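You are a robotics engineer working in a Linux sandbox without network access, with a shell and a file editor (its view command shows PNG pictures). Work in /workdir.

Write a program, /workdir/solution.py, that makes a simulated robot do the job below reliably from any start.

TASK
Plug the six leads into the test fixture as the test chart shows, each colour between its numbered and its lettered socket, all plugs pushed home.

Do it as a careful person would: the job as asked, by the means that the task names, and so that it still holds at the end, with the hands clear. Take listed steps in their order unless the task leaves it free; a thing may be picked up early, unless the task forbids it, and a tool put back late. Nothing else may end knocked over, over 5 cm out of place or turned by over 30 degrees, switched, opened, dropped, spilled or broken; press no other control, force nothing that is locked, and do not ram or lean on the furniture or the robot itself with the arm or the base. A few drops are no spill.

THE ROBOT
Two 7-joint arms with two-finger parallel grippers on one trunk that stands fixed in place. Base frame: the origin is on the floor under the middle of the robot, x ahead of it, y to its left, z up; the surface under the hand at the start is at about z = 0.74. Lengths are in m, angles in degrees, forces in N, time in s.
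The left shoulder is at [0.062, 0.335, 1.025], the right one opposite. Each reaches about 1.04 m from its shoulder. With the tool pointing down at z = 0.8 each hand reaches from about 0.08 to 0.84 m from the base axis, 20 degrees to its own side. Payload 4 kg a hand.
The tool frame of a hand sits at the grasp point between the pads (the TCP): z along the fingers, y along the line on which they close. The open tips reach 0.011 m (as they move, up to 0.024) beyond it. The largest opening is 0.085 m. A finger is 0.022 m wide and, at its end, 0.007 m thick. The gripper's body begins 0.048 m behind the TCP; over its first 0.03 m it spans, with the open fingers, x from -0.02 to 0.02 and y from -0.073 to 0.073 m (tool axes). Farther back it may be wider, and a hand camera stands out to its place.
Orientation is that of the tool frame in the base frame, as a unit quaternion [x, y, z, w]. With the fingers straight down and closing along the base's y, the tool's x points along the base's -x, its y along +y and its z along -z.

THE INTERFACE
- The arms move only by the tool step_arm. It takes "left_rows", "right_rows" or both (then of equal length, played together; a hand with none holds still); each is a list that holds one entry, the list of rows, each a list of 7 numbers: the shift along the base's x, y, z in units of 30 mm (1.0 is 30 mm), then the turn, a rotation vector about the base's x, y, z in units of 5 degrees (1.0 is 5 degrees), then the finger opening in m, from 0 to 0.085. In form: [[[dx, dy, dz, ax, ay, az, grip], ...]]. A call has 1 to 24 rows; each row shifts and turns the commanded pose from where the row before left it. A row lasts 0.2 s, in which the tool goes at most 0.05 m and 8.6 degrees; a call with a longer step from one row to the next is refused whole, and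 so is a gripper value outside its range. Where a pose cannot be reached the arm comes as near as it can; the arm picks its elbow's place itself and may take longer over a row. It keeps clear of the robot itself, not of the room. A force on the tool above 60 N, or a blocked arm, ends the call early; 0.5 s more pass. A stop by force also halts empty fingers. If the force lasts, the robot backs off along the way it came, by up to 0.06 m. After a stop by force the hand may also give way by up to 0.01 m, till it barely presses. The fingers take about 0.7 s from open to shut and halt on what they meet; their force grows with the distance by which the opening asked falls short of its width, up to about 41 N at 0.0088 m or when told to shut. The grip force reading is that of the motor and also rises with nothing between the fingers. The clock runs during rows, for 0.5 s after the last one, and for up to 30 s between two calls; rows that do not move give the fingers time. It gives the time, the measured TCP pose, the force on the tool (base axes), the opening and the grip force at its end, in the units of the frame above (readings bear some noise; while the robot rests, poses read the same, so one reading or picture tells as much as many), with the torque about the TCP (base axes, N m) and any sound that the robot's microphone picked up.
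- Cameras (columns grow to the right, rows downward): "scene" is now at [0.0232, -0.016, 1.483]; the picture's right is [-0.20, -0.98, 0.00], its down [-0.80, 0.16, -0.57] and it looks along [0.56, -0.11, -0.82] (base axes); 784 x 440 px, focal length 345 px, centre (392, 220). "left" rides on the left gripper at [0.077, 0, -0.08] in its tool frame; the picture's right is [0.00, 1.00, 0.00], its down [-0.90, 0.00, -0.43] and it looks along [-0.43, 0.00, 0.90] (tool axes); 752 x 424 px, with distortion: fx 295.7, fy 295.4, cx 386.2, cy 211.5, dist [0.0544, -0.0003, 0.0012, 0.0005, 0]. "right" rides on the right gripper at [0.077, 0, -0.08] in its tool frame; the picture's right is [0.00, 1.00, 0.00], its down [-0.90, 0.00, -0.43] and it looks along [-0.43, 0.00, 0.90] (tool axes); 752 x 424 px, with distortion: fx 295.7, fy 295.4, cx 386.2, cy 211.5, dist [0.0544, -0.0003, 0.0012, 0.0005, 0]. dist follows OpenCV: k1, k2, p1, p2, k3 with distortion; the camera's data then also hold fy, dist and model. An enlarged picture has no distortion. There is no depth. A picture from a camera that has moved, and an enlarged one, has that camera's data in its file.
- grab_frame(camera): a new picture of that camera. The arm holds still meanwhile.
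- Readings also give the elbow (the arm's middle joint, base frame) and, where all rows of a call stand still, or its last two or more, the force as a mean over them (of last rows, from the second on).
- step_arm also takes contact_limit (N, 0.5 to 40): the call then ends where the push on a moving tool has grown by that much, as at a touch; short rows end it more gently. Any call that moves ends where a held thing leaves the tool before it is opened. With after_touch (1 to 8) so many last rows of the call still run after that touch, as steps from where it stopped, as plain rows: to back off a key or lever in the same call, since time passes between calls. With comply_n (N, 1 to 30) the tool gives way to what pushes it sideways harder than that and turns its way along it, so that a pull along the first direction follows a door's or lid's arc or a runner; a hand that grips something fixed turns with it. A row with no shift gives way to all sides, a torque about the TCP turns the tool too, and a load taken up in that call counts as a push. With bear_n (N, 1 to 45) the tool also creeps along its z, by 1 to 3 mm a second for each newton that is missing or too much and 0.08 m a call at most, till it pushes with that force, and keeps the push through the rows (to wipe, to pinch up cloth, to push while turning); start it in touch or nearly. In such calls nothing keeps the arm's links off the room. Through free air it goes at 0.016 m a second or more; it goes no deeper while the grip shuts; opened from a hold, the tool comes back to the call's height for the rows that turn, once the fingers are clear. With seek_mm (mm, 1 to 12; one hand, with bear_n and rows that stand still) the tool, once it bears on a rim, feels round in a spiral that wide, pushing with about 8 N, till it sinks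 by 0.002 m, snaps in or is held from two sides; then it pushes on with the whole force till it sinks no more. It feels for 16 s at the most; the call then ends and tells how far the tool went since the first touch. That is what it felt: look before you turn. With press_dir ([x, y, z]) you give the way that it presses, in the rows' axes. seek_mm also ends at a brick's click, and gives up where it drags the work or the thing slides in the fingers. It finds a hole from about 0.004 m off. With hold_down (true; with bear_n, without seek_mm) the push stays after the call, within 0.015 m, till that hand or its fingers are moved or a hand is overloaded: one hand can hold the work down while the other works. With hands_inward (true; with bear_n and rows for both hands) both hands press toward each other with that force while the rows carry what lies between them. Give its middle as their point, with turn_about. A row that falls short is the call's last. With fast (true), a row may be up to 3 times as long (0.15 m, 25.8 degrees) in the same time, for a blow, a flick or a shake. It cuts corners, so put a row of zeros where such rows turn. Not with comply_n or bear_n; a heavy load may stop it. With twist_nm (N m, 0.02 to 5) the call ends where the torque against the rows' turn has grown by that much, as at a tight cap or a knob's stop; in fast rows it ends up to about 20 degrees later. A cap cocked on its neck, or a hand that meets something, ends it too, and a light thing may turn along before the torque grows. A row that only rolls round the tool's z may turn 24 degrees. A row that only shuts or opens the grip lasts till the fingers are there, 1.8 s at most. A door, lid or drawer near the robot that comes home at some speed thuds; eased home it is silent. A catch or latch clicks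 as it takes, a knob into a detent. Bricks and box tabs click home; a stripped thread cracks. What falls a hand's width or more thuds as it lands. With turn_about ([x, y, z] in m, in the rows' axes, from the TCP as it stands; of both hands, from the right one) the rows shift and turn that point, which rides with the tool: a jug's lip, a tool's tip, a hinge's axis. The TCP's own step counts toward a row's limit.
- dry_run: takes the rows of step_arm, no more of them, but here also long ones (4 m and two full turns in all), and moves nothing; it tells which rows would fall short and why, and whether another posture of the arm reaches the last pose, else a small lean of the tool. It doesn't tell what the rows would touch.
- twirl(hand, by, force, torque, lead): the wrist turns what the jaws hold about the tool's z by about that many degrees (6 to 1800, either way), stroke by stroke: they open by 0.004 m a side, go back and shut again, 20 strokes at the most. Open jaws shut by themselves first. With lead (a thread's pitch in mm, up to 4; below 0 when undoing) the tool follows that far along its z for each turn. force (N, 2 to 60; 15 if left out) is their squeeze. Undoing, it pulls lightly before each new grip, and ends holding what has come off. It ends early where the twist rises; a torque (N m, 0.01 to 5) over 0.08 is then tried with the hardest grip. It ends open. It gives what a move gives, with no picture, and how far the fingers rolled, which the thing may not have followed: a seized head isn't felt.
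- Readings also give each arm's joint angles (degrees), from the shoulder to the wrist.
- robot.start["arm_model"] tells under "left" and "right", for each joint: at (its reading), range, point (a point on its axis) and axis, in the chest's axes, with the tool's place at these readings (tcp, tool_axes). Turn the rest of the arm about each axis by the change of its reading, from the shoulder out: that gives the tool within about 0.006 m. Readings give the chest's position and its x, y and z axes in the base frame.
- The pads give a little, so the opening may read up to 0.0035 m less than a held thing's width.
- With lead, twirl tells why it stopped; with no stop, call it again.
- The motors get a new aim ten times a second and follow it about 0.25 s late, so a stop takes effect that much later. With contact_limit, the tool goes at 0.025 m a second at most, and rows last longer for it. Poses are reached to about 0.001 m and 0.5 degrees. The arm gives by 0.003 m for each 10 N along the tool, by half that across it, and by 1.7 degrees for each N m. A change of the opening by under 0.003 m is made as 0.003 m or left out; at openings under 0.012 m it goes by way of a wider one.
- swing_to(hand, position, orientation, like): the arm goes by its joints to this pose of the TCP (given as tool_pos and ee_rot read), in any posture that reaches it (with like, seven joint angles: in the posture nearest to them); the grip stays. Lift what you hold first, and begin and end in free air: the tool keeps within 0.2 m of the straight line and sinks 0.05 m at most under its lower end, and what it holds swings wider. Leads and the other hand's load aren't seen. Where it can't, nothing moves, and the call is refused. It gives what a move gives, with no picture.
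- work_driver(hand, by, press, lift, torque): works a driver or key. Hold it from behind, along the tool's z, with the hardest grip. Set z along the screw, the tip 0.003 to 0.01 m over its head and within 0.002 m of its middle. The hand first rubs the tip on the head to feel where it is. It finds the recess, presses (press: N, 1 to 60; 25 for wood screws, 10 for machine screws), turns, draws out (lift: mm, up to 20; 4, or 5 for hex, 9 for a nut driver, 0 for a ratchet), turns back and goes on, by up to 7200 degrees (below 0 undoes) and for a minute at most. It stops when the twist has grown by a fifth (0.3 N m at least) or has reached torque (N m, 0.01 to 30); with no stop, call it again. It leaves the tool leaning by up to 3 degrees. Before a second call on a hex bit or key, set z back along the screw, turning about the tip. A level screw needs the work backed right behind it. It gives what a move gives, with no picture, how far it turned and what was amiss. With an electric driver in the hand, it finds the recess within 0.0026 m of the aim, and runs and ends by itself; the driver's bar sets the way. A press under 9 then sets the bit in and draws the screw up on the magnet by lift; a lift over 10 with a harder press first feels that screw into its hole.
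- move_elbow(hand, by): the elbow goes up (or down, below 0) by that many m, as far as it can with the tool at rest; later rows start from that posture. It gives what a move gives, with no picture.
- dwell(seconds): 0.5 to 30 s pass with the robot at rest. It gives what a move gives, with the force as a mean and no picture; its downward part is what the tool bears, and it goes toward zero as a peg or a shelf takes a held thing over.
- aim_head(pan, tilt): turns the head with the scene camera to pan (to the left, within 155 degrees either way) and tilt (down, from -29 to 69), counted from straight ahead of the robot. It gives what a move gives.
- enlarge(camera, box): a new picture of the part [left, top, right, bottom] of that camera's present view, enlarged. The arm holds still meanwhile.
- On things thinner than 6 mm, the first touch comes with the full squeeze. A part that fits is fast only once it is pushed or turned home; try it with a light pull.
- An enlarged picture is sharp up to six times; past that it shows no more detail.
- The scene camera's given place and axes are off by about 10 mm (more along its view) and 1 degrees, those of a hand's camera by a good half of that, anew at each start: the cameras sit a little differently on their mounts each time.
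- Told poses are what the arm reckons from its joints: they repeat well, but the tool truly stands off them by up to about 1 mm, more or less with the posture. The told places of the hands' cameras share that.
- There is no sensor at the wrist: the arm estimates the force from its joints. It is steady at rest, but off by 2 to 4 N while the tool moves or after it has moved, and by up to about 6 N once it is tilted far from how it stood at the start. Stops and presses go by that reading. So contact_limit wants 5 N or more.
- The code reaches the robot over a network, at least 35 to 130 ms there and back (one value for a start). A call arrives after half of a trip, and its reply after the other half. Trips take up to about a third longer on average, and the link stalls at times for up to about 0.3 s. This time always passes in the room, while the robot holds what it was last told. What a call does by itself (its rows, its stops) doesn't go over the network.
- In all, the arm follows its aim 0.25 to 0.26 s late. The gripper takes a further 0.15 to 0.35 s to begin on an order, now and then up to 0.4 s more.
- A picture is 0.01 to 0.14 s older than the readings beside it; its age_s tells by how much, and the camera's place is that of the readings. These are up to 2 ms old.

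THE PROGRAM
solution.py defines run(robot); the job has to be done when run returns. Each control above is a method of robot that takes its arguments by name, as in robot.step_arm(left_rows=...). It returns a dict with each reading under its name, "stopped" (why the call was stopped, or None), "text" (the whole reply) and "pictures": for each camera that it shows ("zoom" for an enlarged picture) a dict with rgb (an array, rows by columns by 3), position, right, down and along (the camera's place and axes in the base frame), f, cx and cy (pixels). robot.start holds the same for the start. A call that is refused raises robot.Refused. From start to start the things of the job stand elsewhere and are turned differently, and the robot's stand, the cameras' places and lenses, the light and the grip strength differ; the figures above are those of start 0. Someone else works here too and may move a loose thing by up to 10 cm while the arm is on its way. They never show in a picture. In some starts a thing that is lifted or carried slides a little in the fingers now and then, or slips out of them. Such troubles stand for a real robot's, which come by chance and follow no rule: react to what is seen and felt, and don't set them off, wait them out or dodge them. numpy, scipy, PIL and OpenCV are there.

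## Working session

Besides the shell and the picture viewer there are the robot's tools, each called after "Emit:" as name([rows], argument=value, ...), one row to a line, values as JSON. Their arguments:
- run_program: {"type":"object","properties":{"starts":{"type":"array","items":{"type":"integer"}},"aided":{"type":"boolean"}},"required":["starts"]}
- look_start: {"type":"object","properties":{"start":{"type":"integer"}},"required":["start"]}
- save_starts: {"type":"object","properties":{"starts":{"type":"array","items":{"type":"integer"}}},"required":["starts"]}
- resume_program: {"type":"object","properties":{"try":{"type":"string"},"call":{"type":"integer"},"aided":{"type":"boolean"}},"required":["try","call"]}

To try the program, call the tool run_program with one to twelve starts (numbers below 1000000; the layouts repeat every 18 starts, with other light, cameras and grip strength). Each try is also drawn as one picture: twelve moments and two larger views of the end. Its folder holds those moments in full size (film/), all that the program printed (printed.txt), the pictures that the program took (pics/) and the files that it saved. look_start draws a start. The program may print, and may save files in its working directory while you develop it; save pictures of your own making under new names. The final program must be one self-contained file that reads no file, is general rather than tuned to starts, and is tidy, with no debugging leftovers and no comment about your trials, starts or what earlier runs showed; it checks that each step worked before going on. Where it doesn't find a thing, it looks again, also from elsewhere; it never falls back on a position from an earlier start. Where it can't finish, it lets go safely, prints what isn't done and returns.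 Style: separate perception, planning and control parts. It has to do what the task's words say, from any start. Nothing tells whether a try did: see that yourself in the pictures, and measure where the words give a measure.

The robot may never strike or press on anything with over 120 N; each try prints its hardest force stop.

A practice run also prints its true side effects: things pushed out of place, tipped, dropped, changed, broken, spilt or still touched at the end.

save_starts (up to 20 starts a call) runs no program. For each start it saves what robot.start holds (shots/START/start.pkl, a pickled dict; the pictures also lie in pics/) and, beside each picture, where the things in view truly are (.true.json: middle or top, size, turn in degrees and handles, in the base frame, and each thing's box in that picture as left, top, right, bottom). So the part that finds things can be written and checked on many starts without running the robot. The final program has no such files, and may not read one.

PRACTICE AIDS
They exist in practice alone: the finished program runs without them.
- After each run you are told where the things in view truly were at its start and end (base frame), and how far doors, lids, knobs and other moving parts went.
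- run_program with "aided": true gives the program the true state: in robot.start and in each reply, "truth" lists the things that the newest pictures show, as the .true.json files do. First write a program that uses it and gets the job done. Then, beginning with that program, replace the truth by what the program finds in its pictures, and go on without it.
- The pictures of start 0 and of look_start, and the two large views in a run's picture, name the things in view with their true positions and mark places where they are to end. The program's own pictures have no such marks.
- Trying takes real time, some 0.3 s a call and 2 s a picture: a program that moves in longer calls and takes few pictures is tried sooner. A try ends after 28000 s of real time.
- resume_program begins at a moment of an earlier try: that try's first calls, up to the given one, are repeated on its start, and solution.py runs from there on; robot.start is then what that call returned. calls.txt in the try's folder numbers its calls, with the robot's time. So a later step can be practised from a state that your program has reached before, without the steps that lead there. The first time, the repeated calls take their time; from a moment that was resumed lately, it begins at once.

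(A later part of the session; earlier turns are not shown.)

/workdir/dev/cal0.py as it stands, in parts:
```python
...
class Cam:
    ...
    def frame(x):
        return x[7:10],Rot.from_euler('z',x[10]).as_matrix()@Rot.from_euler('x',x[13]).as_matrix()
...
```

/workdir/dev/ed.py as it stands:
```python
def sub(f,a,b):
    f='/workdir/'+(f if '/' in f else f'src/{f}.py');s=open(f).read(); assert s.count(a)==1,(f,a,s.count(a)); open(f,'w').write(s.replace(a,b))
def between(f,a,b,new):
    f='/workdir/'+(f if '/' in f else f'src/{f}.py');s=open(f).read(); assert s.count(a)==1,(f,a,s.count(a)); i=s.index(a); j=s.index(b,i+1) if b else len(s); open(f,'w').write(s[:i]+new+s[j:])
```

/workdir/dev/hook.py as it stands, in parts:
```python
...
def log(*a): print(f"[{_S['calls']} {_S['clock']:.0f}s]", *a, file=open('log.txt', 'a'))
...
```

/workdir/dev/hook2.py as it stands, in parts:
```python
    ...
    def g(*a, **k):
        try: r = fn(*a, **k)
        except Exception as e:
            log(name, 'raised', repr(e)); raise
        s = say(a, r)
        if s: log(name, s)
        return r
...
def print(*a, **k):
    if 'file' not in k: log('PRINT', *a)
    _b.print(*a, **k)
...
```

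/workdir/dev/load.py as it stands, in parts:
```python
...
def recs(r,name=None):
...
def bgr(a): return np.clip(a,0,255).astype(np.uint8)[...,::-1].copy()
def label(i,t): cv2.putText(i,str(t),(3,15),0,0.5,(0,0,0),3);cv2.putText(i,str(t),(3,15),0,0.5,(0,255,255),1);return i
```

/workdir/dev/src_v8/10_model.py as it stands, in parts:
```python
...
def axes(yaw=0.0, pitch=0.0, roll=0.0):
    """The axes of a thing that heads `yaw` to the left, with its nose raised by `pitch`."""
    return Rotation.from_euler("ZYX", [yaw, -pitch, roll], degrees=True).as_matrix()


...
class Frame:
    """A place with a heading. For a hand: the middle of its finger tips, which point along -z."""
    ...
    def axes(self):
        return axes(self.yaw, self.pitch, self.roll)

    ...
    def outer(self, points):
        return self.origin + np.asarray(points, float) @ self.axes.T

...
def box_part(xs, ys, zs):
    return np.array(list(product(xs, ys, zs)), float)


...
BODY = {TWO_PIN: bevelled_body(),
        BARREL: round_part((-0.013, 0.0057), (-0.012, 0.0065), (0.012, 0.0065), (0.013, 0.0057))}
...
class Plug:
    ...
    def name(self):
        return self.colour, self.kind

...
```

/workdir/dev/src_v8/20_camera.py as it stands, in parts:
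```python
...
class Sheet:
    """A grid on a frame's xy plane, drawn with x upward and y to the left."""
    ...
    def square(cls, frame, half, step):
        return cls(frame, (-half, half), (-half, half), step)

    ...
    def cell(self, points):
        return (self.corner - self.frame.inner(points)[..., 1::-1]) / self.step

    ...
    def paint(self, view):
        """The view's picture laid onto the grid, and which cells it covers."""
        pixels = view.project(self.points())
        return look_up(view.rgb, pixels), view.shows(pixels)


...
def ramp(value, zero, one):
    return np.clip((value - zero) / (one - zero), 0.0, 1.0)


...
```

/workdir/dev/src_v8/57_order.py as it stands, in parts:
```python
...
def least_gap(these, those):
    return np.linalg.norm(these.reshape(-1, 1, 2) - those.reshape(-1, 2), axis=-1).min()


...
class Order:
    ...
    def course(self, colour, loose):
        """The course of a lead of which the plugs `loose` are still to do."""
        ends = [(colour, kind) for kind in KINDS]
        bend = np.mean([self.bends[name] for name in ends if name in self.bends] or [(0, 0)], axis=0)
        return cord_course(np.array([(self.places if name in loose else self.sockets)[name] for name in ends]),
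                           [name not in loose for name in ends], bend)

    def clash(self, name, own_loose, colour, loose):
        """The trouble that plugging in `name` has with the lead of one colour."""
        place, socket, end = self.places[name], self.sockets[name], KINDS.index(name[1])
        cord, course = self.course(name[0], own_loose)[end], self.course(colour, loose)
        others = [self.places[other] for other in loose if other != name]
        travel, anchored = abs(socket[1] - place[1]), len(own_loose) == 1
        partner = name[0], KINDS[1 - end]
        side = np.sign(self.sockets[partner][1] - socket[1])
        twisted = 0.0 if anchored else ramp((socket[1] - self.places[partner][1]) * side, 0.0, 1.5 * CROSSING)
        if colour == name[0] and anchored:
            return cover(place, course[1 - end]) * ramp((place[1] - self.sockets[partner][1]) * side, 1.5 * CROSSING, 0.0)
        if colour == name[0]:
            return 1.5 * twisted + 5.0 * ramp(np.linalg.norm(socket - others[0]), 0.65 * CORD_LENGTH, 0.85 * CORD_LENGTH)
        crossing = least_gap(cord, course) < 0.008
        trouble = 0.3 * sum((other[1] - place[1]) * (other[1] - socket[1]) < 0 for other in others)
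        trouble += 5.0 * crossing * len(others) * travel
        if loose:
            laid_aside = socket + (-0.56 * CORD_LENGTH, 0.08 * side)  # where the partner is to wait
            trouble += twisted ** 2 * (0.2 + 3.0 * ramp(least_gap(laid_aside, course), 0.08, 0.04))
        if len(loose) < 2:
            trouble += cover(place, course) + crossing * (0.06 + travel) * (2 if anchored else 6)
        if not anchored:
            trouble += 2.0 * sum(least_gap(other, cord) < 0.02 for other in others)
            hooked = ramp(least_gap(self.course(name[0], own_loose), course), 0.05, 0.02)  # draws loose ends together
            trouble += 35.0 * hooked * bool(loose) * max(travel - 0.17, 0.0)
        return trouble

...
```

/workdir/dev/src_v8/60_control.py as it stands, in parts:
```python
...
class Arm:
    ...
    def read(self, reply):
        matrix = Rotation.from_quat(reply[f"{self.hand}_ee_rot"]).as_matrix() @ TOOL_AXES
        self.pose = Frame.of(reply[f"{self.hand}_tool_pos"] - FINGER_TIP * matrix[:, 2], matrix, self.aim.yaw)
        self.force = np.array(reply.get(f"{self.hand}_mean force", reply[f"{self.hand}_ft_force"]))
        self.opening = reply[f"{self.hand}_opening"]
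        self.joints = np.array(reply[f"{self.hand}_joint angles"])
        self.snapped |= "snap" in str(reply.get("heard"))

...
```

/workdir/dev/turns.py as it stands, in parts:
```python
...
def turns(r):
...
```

View /workdir/dev/a.png

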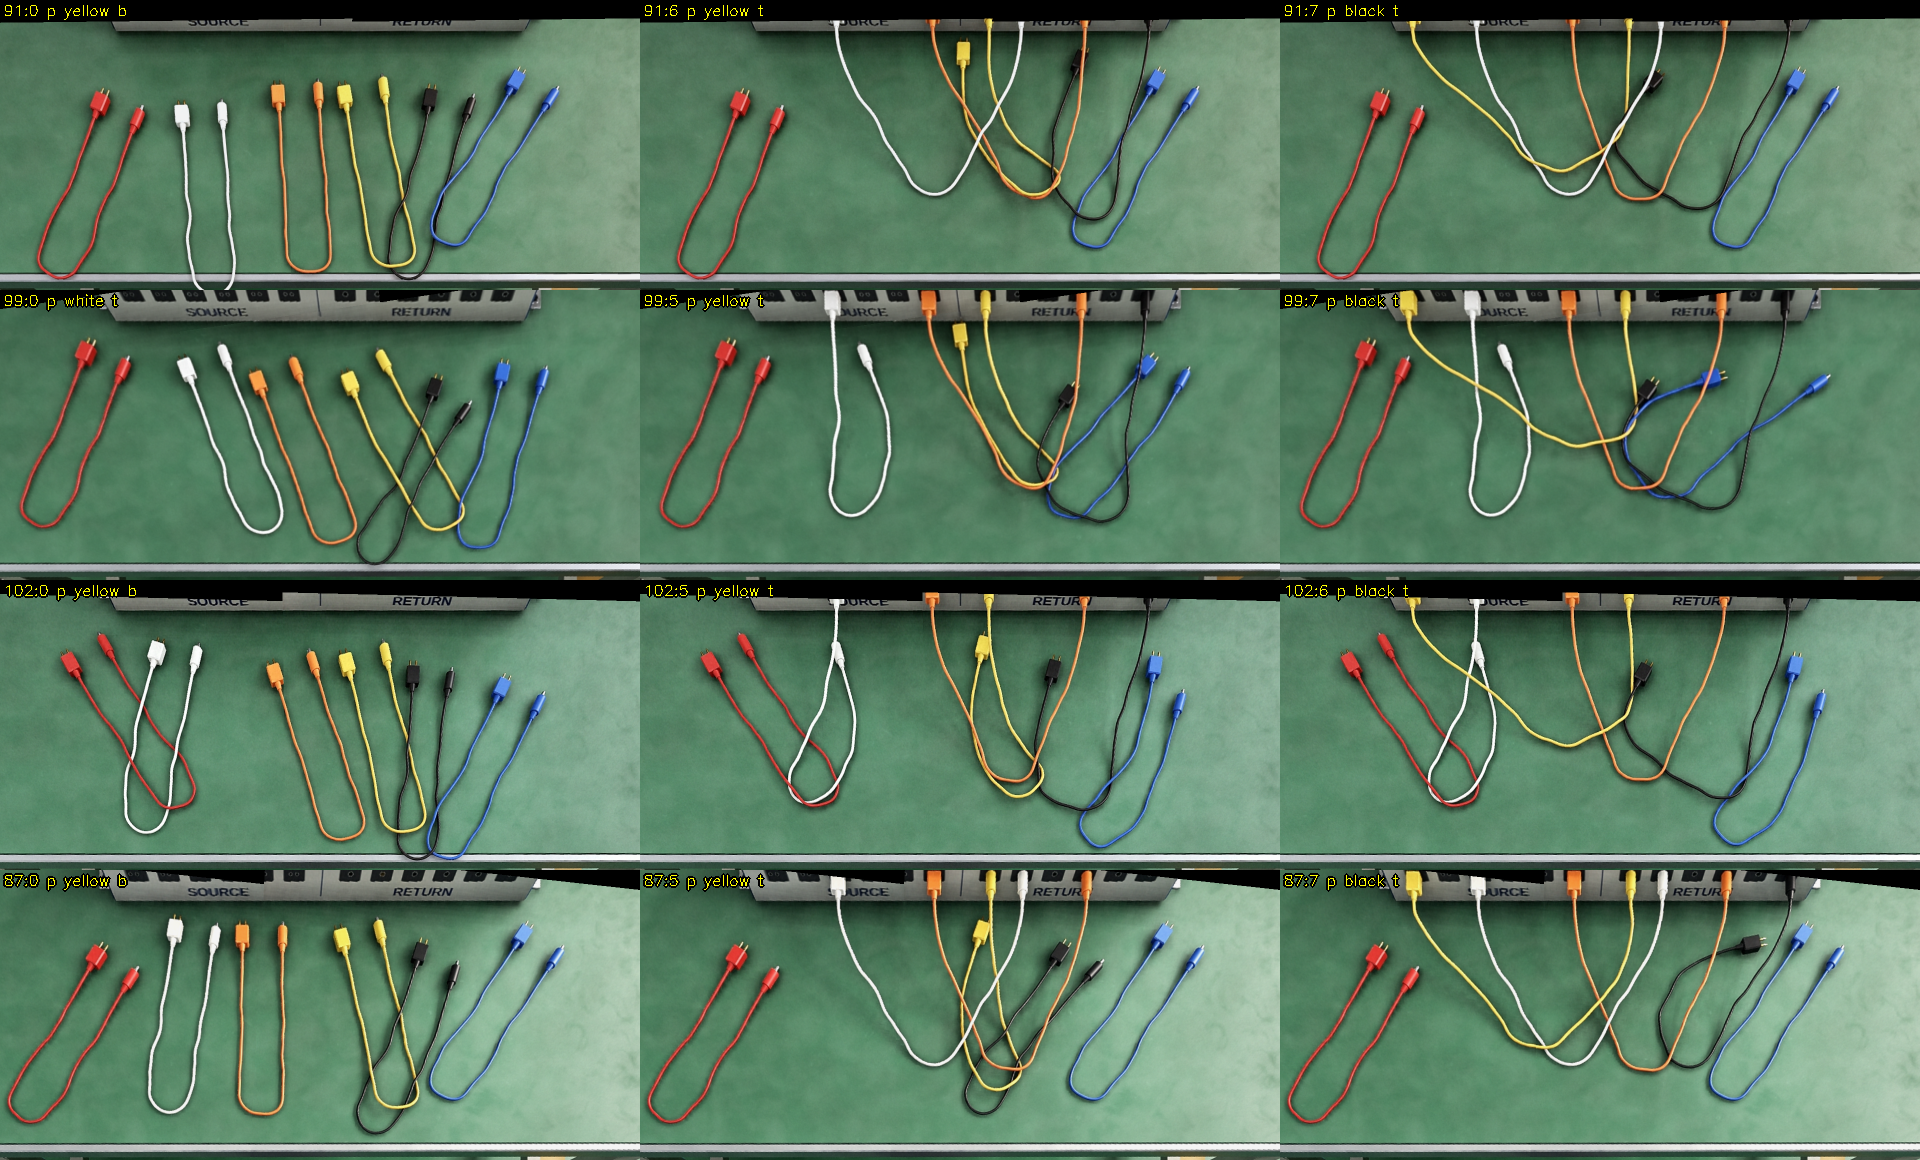

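View /workdir/dev/b.png

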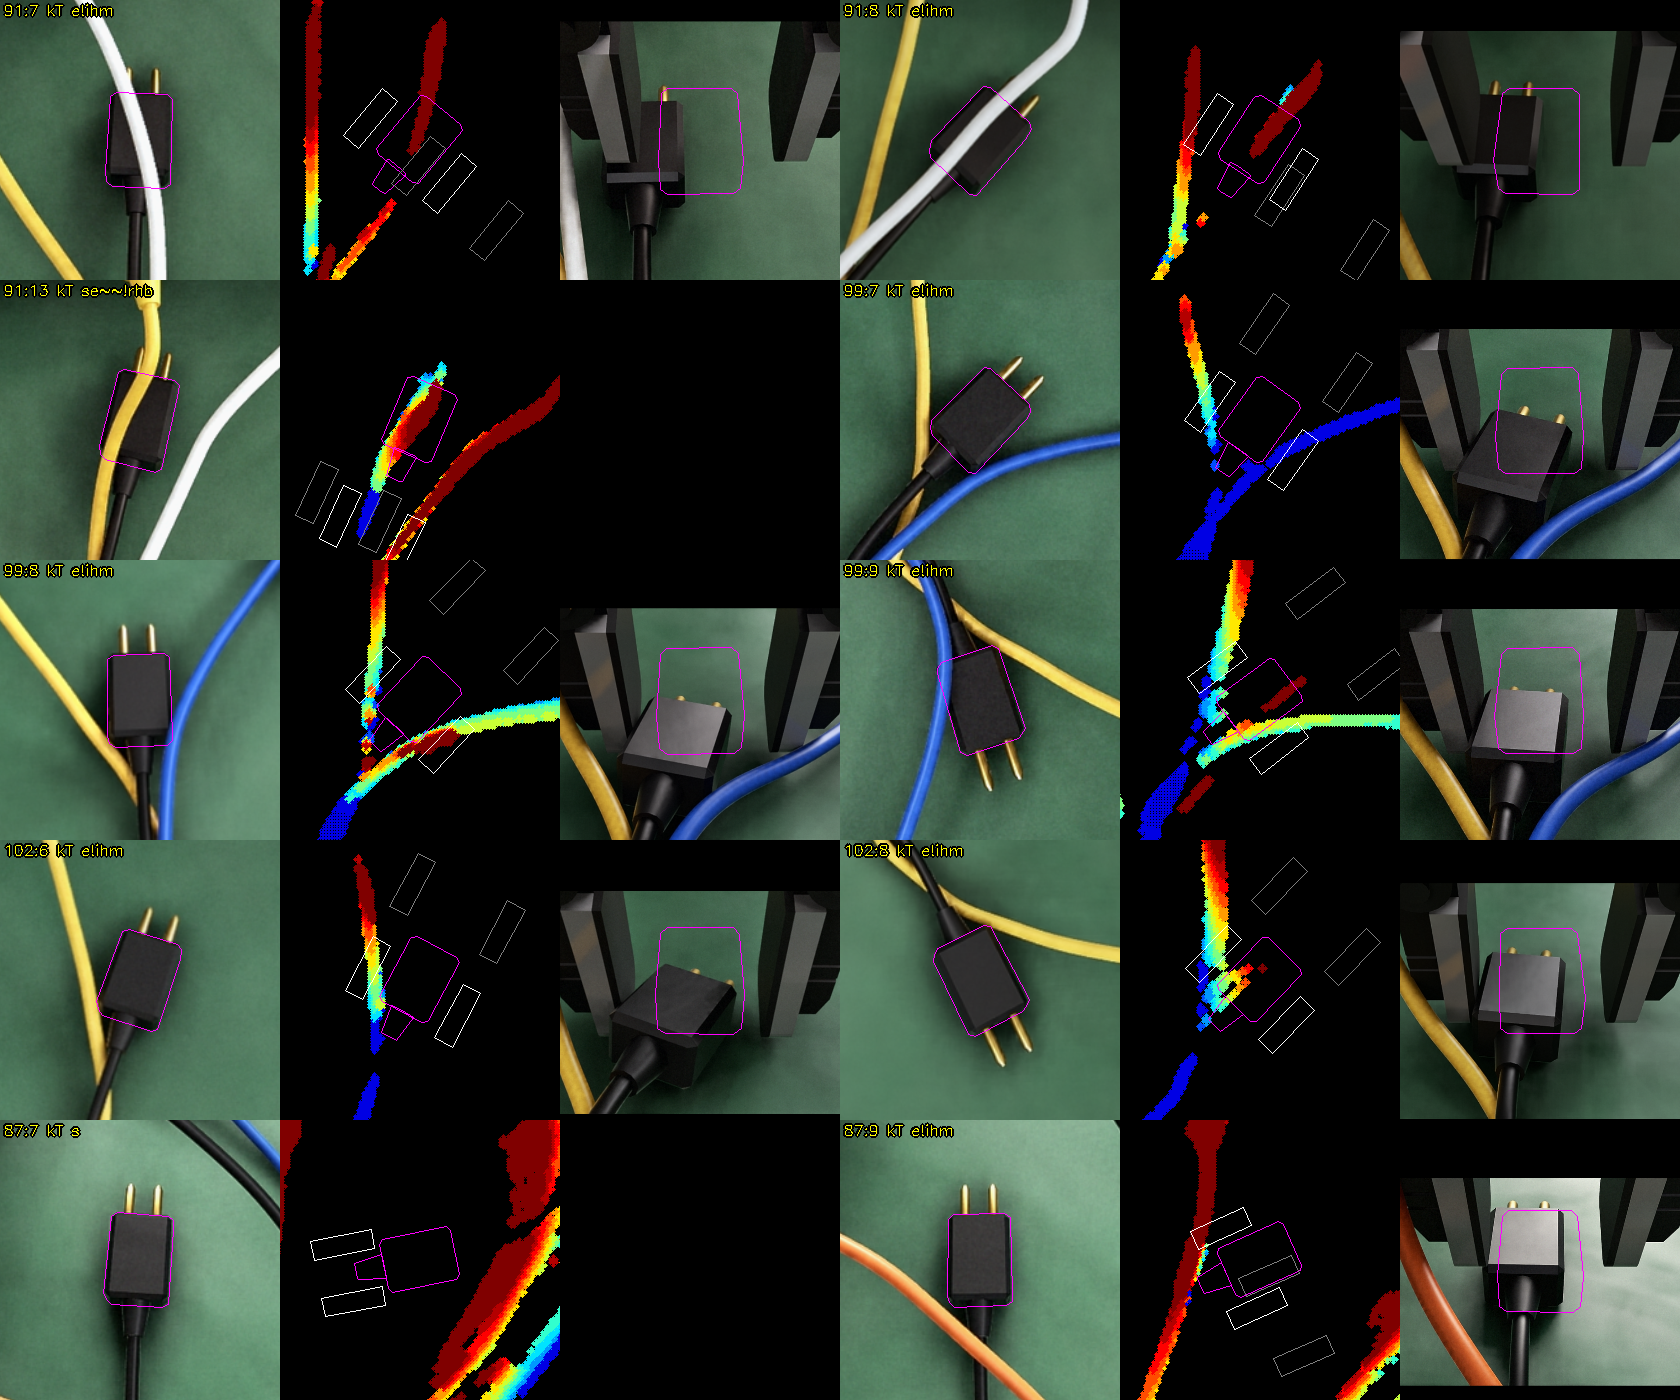

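```bash
cd /workdir
cat dev/turns.py | head -50; cat > dev/ent2.py <<'E'
import sys,glob,re,collections
sys.path.insert(0,'/workdir/dev');import turns as TT
C=collections.defaultdict(list)
for d in sorted(sum((glob.glob(f'/workdir/runs/{r}_*') for r in sys.argv[1:]),[])):
    run=d.split('/')[-1];T=TT.turns(run);L=open(d+'/log.txt').read().split('=====')[1:]
    for i,(t,l) in enumerate(zip(T,L)):
        m=re.search(r'grasp \((\S+) (\S+) \S+ \| .*snag (\d+) entry \[(.*)\]',l)
        if not m: continue
        x=float(m[1]);e=[float(v) for v in m[4].split()];stay='stay=True' in l
        kind=('draw-' if stay else 'lift-')+('body' if x>-23 else 'sleeve' if x>-31 else 'cord'),'plain' if not any(e) else 'low' if e[2]<5 else 'high'
        nxt=next((u for u in T[i+1:] if u['n']==t['n']),None)
        res=re.search(r'!(\w+)',t['f']);res=res[1] if res else ('ok' if not stay else 'then+' if nxt and '+' in nxt['f'] else 'thenR' if nxt and 'R' in nxt['f'] else 'thenS' if nxt and '!' not in nxt['f'] else 'then!')
        C[kind].append((res,f'{run[9:]}:{i}',int(m[3])))
for k,v in sorted(C.items()):
    print(k,dict(collections.Counter(r for r,_,_ in v)),' '.join(f'{w}={r}/{s}' for r,w,s in v if r not in('ok','then+','thenR')))
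E
python3 dev/ent2.py 020 021 025 027
```

```text
import sys,re,glob
def turns(r):
    out=[];cur=None
    for l in open(f'/workdir/runs/{r}/log.txt'):
        w=l.split()
        if '=====' in l:
            cur=dict(call=int(w[0][1:]),n=('k' if w[4]=='black' else w[4][0])+w[5][0].upper(),h=w[3][0],f='A'*(w[3]=='aside'),lines=[]);out.append(cur)
        if cur is None: continue
        cur['lines'].append(l)
        if 'measure_plug' in l and 'None' not in l:
            a=[float(x) for x in re.search(r'\| (.*?)\)',l).group(1).split()]
            if abs(a[1])>8: cur['f']+=f'p{a[1]:.0f}'
            if abs(a[2])>12: cur['f']+=f'r{a[2]:.0f}'
        if '] grasp' in l and '[0. 0. 0.]' not in l: cur['f']+='e'
        if 'stay=True' in l: cur['f']+='s'
        if 'resting_pose' in l: cur['f']+='R'
        if '] hand_over' in l: cur['f']+='H'
        if 'SLACK' in l: cur['f']+='~'
        if 'first touch' in l: cur['f']+='k'
        if 'TRAPPED' in l: cur['f']+='T'
        if '] plug_in' in l and 'raised' not in l: cur['f']+='+' if 'snap' in l else '-'
        if '] press_home' in l and 'raised' not in l: cur['f']+='P+' if 'snap' in l else 'P-'
        if 'PRINT' in l and 'plug:' in l: cur['f']+='!'+''.join(x[0] for x in l.split('plug: ')[1].split()[-3:])
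        if 'SOCKET' in l: cur['f']+=f'<{w[3]}{w[4][0]}>'
        if 'MISSING' in l: cur['f']+='?'
    return out
if __name__=='__main__':
    if len(sys.argv)==2:
        for d in sorted(glob.glob(f'/workdir/runs/{sys.argv[1]}_*'),key=lambda d:int(d.split('start')[1])):
            r=d.split('/')[-1];print(r[9:]+':',*[(f"{i}." if t['f']!='+' else '')+t['n']+(':'+t['f'] if t['f']!='+' else '') for i,t in enumerate(turns(r))])
    else:
        T=turns(sys.argv[1])
        for i in eval(sys.argv[2]):
            for l in T[i]['lines']:
                if not re.search(r'(step_arm|swing_to) stops so far[^|]*$',l) and 'ORDER' not in l and 'cord_on -' not in l and 'raised' not in l and not ('fit_plug 3' in l): print(l.rstrip()[:int(sys.argv[3]) if len(sys.argv)>3 else 210])
('draw-body', 'high') {'ihm': 1, 'then+': 1} 43:10=ihm/3
('draw-body', 'plain') {'thenS': 2, 'then!': 3, 'then+': 2} 37:8=thenS/3 37:9=thenS/2 37:22=then!/4 75:11=then!/8 102:7=then!/6
('draw-cord', 'high') {'then+': 3, 'thenR': 2, 't0m': 2, 'rhb': 1, 'then!': 2} 63:11=t0m/55 91:13=rhb/39 91:16=t0m/43 91:19=then!/10 91:24=then!/17
('draw-cord', 'low') {'rhb': 1} 48:22=rhb/1
('draw-cord', 'plain') {'thenR': 8, 'thenS': 8, 'then+': 14, 't0m': 2, 'rhb': 6, 'then!': 3, 'lhb': 1} 37:7=thenS/0 48:6=t0m/0 48:8=t0m/0 48:20=rhb/15 48:23=then!/92 50:13=rhb/0 51:4=thenS/0 51:5=thenS/1 51:6=thenS/0 51:7=then!/0 57:5=thenS/0 66:12=rhb/53 87:8=then!/5 87:10=thenS/0 87:11=thenS/0 87:12=thenS/0 91:22=rhb/1 91:23=rhb/0 91:26=lhb/0 91:27=rhb/0
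('draw-sleeve', 'high') {'then+': 1} 
('draw-sleeve', 'low') {'then+': 1} 
('draw-sleeve', 'plain') {'thenS': 3, 'thenR': 1} 55:5=thenS/2 55:6=thenS/5 87:7=thenS/0
('lift-body', 'high') {'ok': 40, 'lhb': 1, 'ihm': 12, 'dos': 4, 't0m': 1} 43:7=lhb/1 43:14=ihm/27 48:10=ihm/0 51:8=dos/7 51:13=dos/16 63:7=ihm/8 63:8=ihm/6 69:7=dos/0 69:8=dos/0 70:8=t0m/0 87:9=ihm/17 91:7=ihm/2 91:8=ihm/0 91:12=ihm/7 91:18=ihm/31 91:20=ihm/45 91:21=ihm/26 99:11=ihm/36
('lift-body', 'low') {'ihm': 21, 'ok': 20, 't3m': 1} 37:5=ihm/13 37:6=ihm/19 37:10=ihm/15 37:13=ihm/25 39:4=ihm/8 39:15=ihm/8 51:14=t3m/8 55:9=ihm/9 55:10=ihm/8 57:4=ihm/9 66:6=ihm/3 66:7=ihm/12 75:12=ihm/3 81:7=ihm/4 102:6=ihm/5 102:8=ihm/12 102:11=ihm/13 99:7=ihm/4 99:8=ihm/10 99:9=ihm/13 99:10=ihm/11 99:12=ihm/11
('lift-body', 'plain') {'ok': 602, 't2m': 3, 'fts': 4, 'itf': 2, 't0m': 3, 'dos': 2, 't1m': 1} 36:5=t2m/0 37:23=t2m/0 38:10=fts/0 44:13=itf/0 46:0=itf/0 46:4=fts/0 48:14=fts/0 48:15=fts/0 63:10=t0m/0 63:19=t2m/0 69:5=dos/0 69:6=dos/0 77:10=t1m/0 77:11=t0m/0 102:13=t0m/0
('lift-sleeve', 'high') {'ok': 4} 
('lift-sleeve', 'low') {'t0m': 1} 48:9=t0m/1
('lift-sleeve', 'plain') {'ok': 28, 't0m': 1, 'ihm': 1} 48:7=t0m/8 57:13=ihm/0
```

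```bash
cd /workdir/dev && cat > t_ihm.py <<'E'
exec(open('/workdir/dev/load.py').read())
import turns as TT
ims=[]
for r,D in (('020',{37:[5,6,10,13],39:[4,15]}),('021',{55:[9,10],57:[4],66:[6,7]}),('025',{75:[12],81:[7]}),('027',{102:[6,8,11],99:[7,8,9,10,12]})):
  for s,ids in D.items():
    run=f'{r}_start{s}';T=TT.turns(run);R=list(recs(run,'fit_plug,grasp'))
    for i in ids:
        _,c,(p,g),_=[x for x in R if x[0]=='grasp' and x[1]>T[i]['call']][0]
        v=[x for x in R if x[0]=='fit_plug' and x[1]>c][0][2][0][0][0].view
        im=bgr(v.picture['rgb']*1.2);h,w=im.shape[:2];m=min(h,w);im=cv2.resize(im[:,(w-m)//2:(w+m)//2],(240,240))
        ims.append(label(im,f"{s}:{i} {'front' if p.frame.axes[:,0]@g.entry>0 else 'behind'}"))
cv2.imwrite('a.png',np.vstack([np.hstack(ims[i:i+7]) for i in range(0,21,7)]))
E
python3 t_ihm.py; python3 gv.py 027 '{91:[22,23,26,28]}'
```

```text
(no output)
```

View /workdir/dev/a.png

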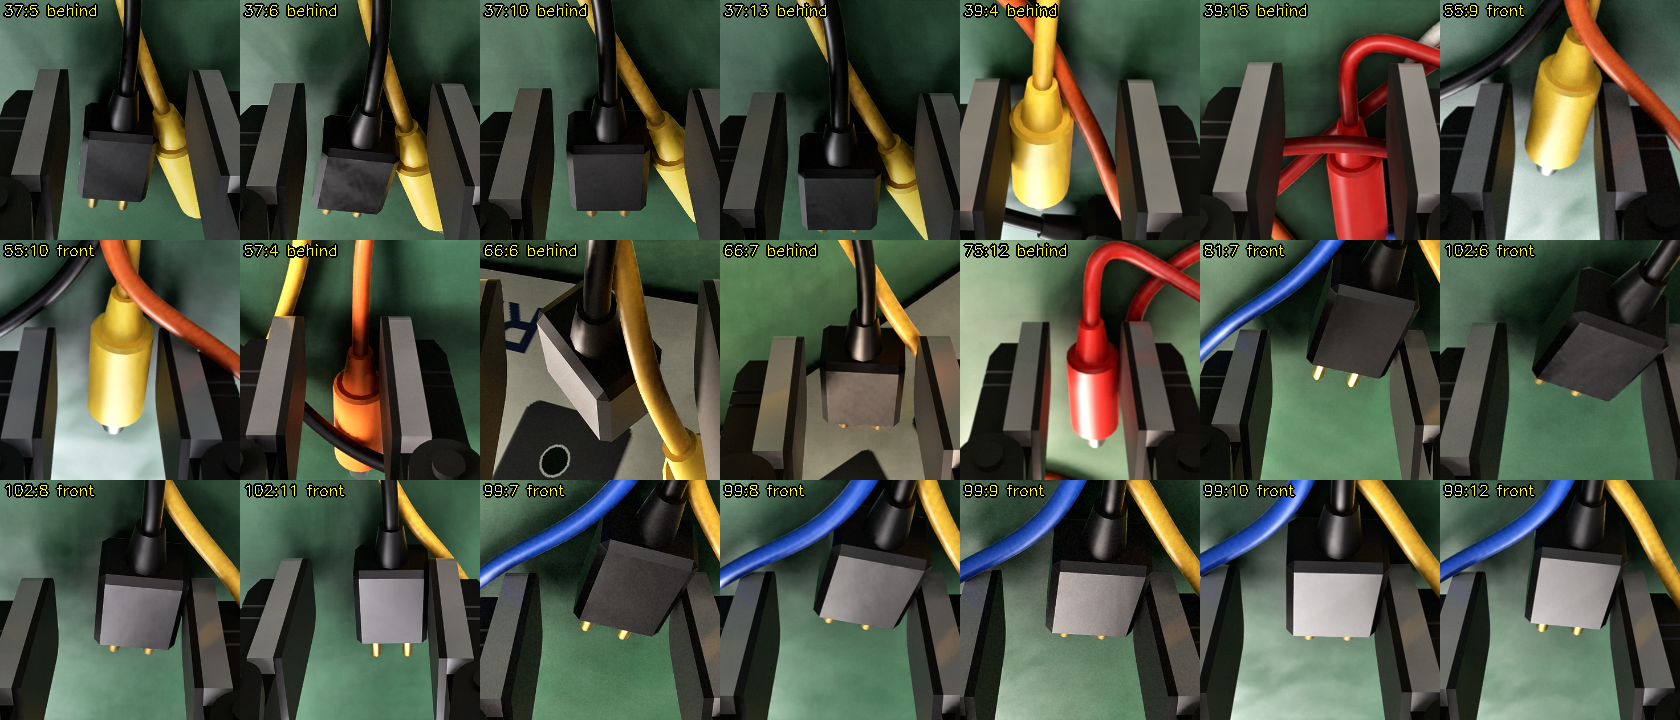

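View /workdir/dev/b.png

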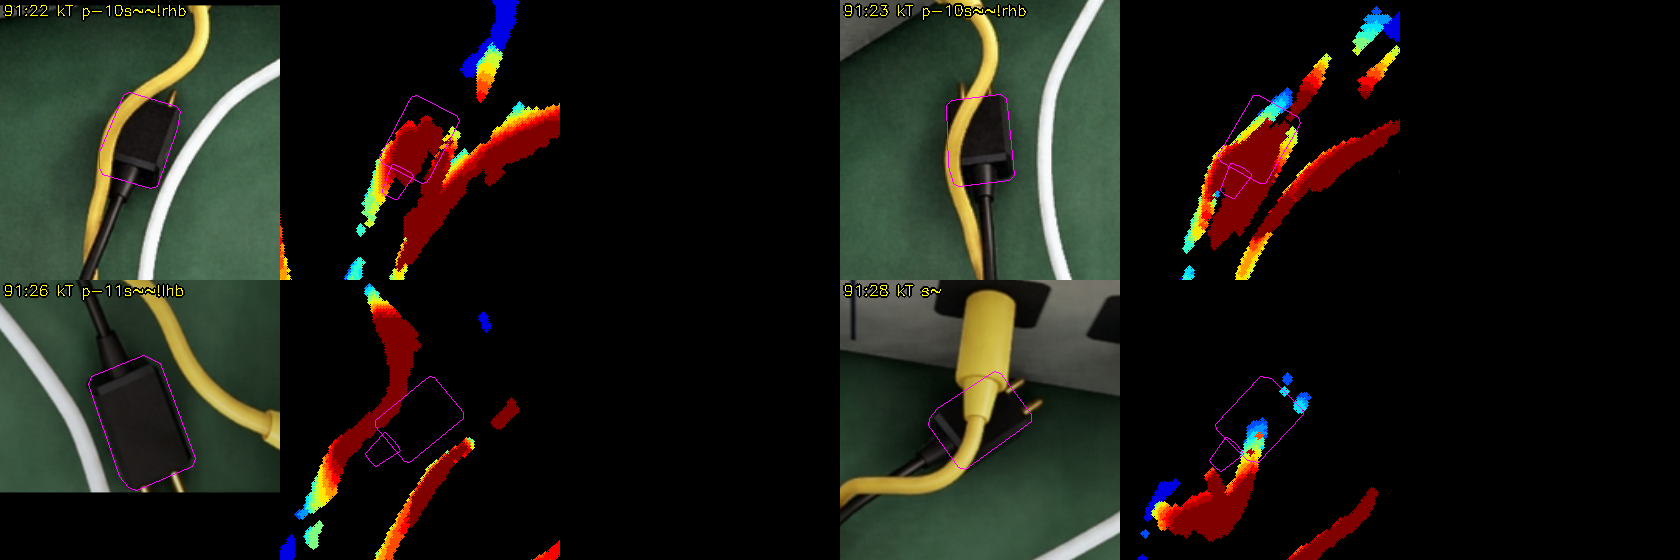

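```bash
cd /workdir/dev && cat > t_far.py <<'E'
exec(open('/workdir/dev/load.py').read())
import turns as TT
ims=[]
for r,s,ids in eval(sys.argv[1]):
    run=f'{r}_start{s}';T=TT.turns(run);R=list(recs(run,'find_clutter,grasp'))
    for i in ids:
        _,c,(p,g),_=[x for x in R if x[0]=='grasp' and x[1]>T[i]['call']][0]
        (S,p,bz,*rad),_,cl=[x for x in R if x[0]=='find_clutter' and x[1]<=c][-1][2]
        sh=Sheet.square(Frame(g.pose.origin),0.07,0.14/299);im=bgr(sh.paint(S[0].view)[0]*1.2);m=im*0
        for q,c in zip(cl.tops,np.int32(sh.cell(cl.tops))): cv2.circle(m,tuple(c),1,cv2.applyColorMap(np.uint8([[min((q[2]-bz)/0.04,1)*255]]),cv2.COLORMAP_JET)[0,0].tolist(),-1)
        for x in (im,m):
            for f in cl.cord: cv2.circle(x,tuple(np.int32(sh.cell(f.origin))),2,(255,0,255),-1)
            for k in (-1,1): cv2.polylines(x,[cv2.convexHull(np.int32(sh.cell(g.pose.outer(box_part((-.011,.011),(k*g.opening/2,k*(g.opening/2+.007)),(0,))))))],True,(255,255,255),1)
        ims+=[label(im,f'{s}:{i} {T[i]["f"]}'),m]
        print(s,i,*[l.split('] ',1)[1].strip() for l in T[i]['lines'] if 'way_out' in l or '] took' in l])
while len(ims)%6: ims.append(ims[0]*0)
cv2.imwrite('b.png',np.vstack([np.hstack(ims[i:i+6]) for i in range(0,len(ims),6)]))
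E
python3 t_far.py '[("027",91,[13,22,23,26,27,28]),("027",87,[8,10,11])]'
```

```text
91 13 way_out [-46. -46.   5.] stay=True took (43.0 0.0 -7.9 | 0.0 -18.6 0.0) 4.8
91 22 way_out [-39. -39.   5.] stay=True took (85.8 -0.0 -18.2 | 0.0 -13.3 0.0) 3.1
91 23 way_out [-51. -21.   5.] stay=True took (95.2 -0.0 7.3 | 0.0 -10.6 0.0) 3.1
91 26 way_out [-25. -60.   5.] stay=True took (103.2 -0.0 8.3 | 0.0 -10.7 0.0) 3.1
91 27 way_out [-46.  46.   5.] stay=True took (64.5 -0.0 3.1 | 0.0 -10.9 0.0) 4.1
91 28 way_out [-60. -25.   5.] stay=True took (15.3 -0.0 9.4 | -180.0 -6.5 0.0) 3.6
87 8 way_out [-32.  13.   5.] stay=True took (71.7 -0.0 -16.0 | 0.0 -14.8 0.0) 2.4
87 10 way_out [-25.   0.   5.] stay=True took (71.8 -0.0 6.2 | 0.0 -0.2 0.0) 3.7
87 11 way_out [-25.  60.   5.] stay=True took (79.9 -0.0 5.9 | 0.0 0.1 0.0) 3.1
```

View /workdir/dev/b.png

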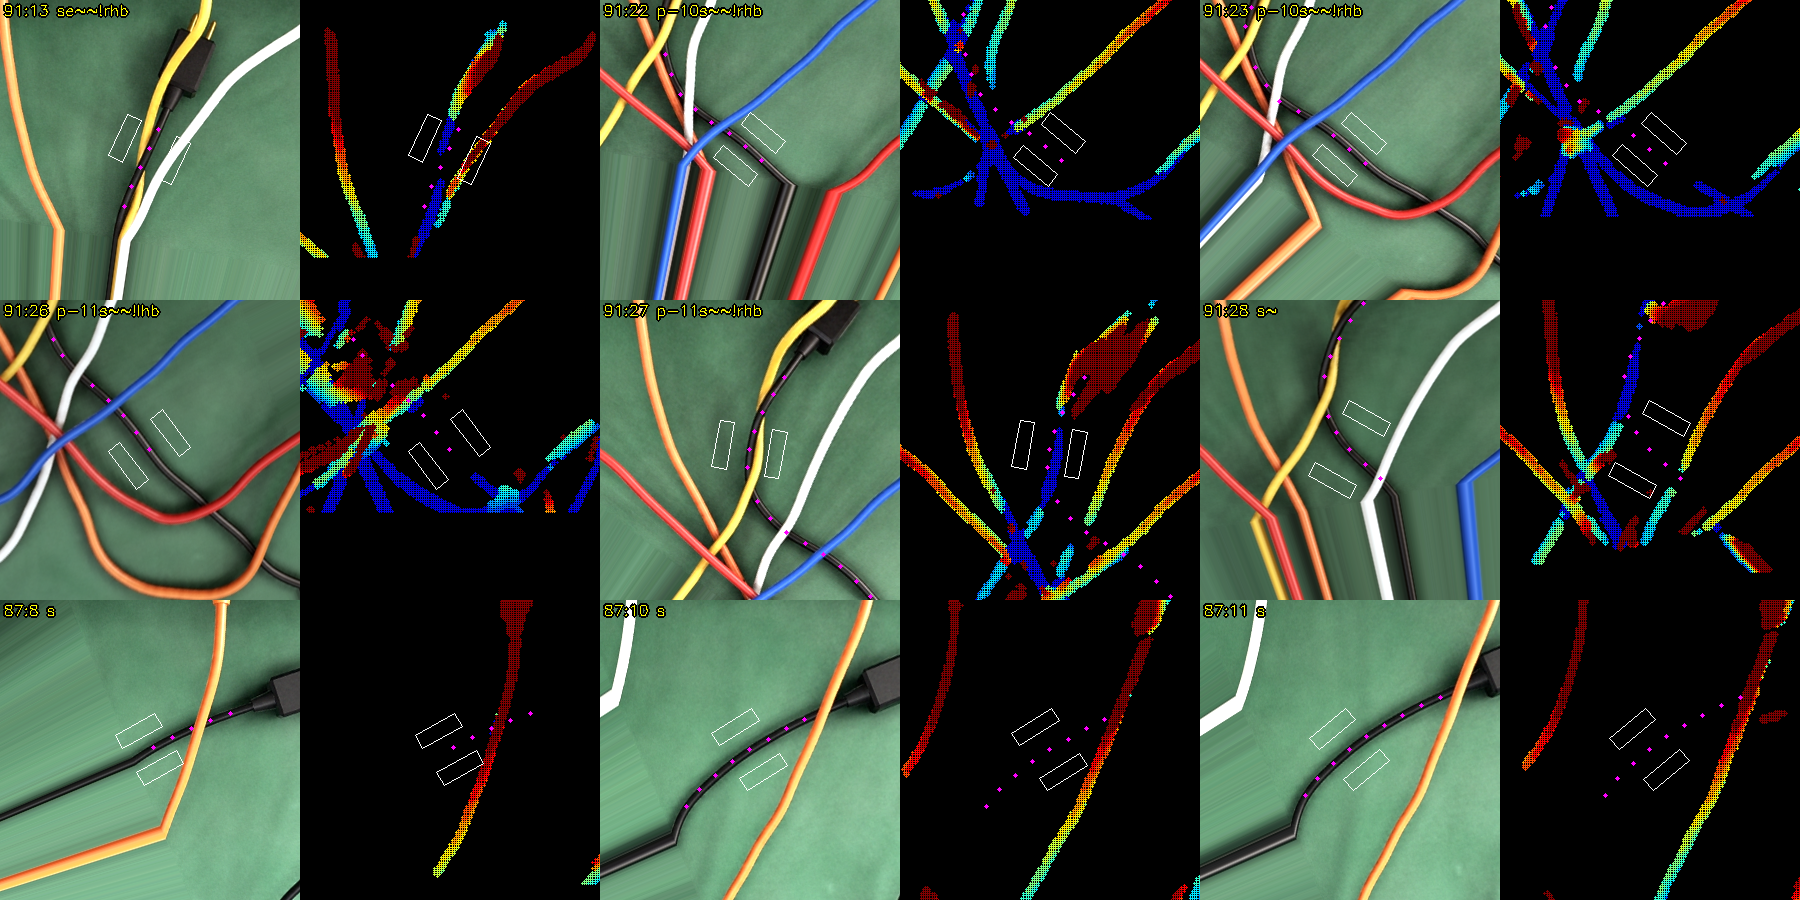

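```bash
cd /workdir; cd dev; python3 t_ord2.py > o1.txt; python3 - <<'E'
exec(open('/workdir/dev/ed.py').read())
sub('57_order','''        if loose:
            laid_aside''','''        hooked = bool(loose) * ramp(least_gap(self.course(name[0], own_loose), course), 0.05, 0.02)
        afterwards = self.course(name[0], tuple(other for other in own_loose if other != name))
        trouble += hooked * (30.0 * least_gap(afterwards, course) + 35.0 * (not anchored) * max(travel - 0.17, 0.0))
        if loose:
            laid_aside''')
sub('57_order','''            hooked = ramp(least_gap(self.course(name[0], own_loose), course), 0.05, 0.02)  # draws loose ends together
            trouble += 35.0 * hooked * bool(loose) * max(travel - 0.17, 0.0)
''','')
E
python3 t_ord2.py > o2.txt; paste -d'|' o1.txt o2.txt | column -t -s'|'
```

```text
bash: column: command not found
```

```bash
cd /workdir/dev; paste -d'|' o1.txt o2.txt | awk -F'|' '{printf "%-70s %s\n",$1,$2}'
```

```text
0 22.5 kB yB oB oT wT yT(12) kT wB(19) bB bT(7) rT rB                  0 28.6 kB oB oT kT yB wT yT(12) wB(19) rT rB bB bT(7)
1 19.0 yB oB oT wT yT(17) wB(19) kB kT(15) bB bT rT rB                 1 21.9 kB yB oB oT kT(15) wT yT(17) wB(19) rT rB bB bT
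1 19.1 yB oB oT wT yT(16) wB(19) kB kT(15) bB bT rT rB                 1 21.7 yB kB oB oT kT(15) wT yT(16) wB(19) rT rB bB bT
2 12.4 yB oB oT wT yT(6) wB bB bT kB kT(20) rT rB                      2 15.9 yB oB oT wT yT(6) wB kT(20) bB bT kB rT rB
3 18.8 oT kB wT yT kT oB yB wB(22) bB bT rT rB                         3 32.9 kB yB oB wT yT wB(22) kT oT rT rB bB bT
3 18.7 oT yB kB kT oB wT yT wB(22) bB bT rT rB                         3 32.2 kB yB oB wT yT wB(22) kT oT rT rB bB bT
4 15.1 kB oB oT wT kT yT wB yB bB bT rT rB                             4 17.3 kB oB oT kT wT yT wB yB rT rB bB bT
5 19.5 oT kT kB wT yT yB oB(24) wB bB(19) bT rT rB                     5 20.6 oT kT kB wT yT yB oB(24) wB bB(19) bT rT rB
5 19.1 oT kT kB wT yT oB yB wB bB(19) bT rT rB                         5 20.4 oT kT kB wT yT oB yB wB bB(19) bT rT rB
6 16.5 yB oB oT kB wT yT(19) wB kT(8) bB bT rT rB(22)                  6 18.4 kB yB oB kT(20) oT wT yT(19) wB rT rB(22) bB bT
7 22.5 kB oB oT kT yB wB wT yT(6) bB(11) bT rT rB                      7 26.3 kB oB oT kT yB wB wT yT(6) bB(11) bT rT rB
7 22.5 kB oB oT kT yB wB wT yT(6) bB(9) bT rT rB                       7 26.4 kB oB oT kT yB wB wT yT(6) bB(9) bT rT rB
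8 27.1 yB oT kB oB wT wB yT(12) kT bB bT rT rB                         8 28.4 kB yB oT oB wT wB yT(12) kT rT rB bB bT
9 17.2 wT yB kB oB oT yT(22) kT(20) wB bB bT rT rB                     9 26.9 kB yB oB kT(23) oT bB wT yT(22) wB bT rT rB
9 16.6 wT yB kB oB oT yT(22) wB kT(20) bB bT rT rB                     9 25.8 kB yB oB kT(23) oT wT yT(22) wB rT rB bB bT
10 16.8 yB kB wT oB oT yT wB(22) kT(15) bB bT rT rB                    10 20.3 yB kB wT oB oT kT(15) yT wB(22) rT rB bB bT
11 16.4 kB yB wT oB oT yT(5) kT wB bB bT rT rB                         11 19.4 oB kB oT kT yB wT yT(5) wB rT rB bB bT
12 22.9 yB oB oT kB wT yT(11) kT(11) wB(4) bB bT rT rB                 12 32.9 kB yB oB oT wT yT(11) wB(4) kT(11) rT rB bB bT
12 20.4 kB yB oB oT wT yT(13) kT(10) wB(5) bB bT rT rB                 12 31.5 kB yB oB oT kT(10) wT yT(13) wB(5) rT rB bB bT
13 23.3 oB yB wT kB kT oT wB rT rB yT(5) bB bT                         13 27.1 kB oB yB kT oT wT wB rT rB yT(5) bB bT
14 14.3 oT kB wT yT yB kT oB wB(14) bB bT rT rB                        14 16.8 oT wT yT kB yB kT oB wB(14) rT rB bB bT
15 16.6 yB oT wB wT yT(12) kT kB oB(13) bB bT rT rB                    15 21.6 kB yB oT kT oB(13) wB wT bB yT(12) bT rT rB
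16 15.8 kB oB oT kT wT yT yB wB(19) bB bT rT rB                        16 21.0 kB oB oT kT wT yT yB wB(19) rT rB bB bT
17 18.4 kB wT oB oT yT wB kT(4) rT rB yB bB bT                         17 22.4 oT wT yT wB kT kB oB(19) rT rB yB bB bT
```

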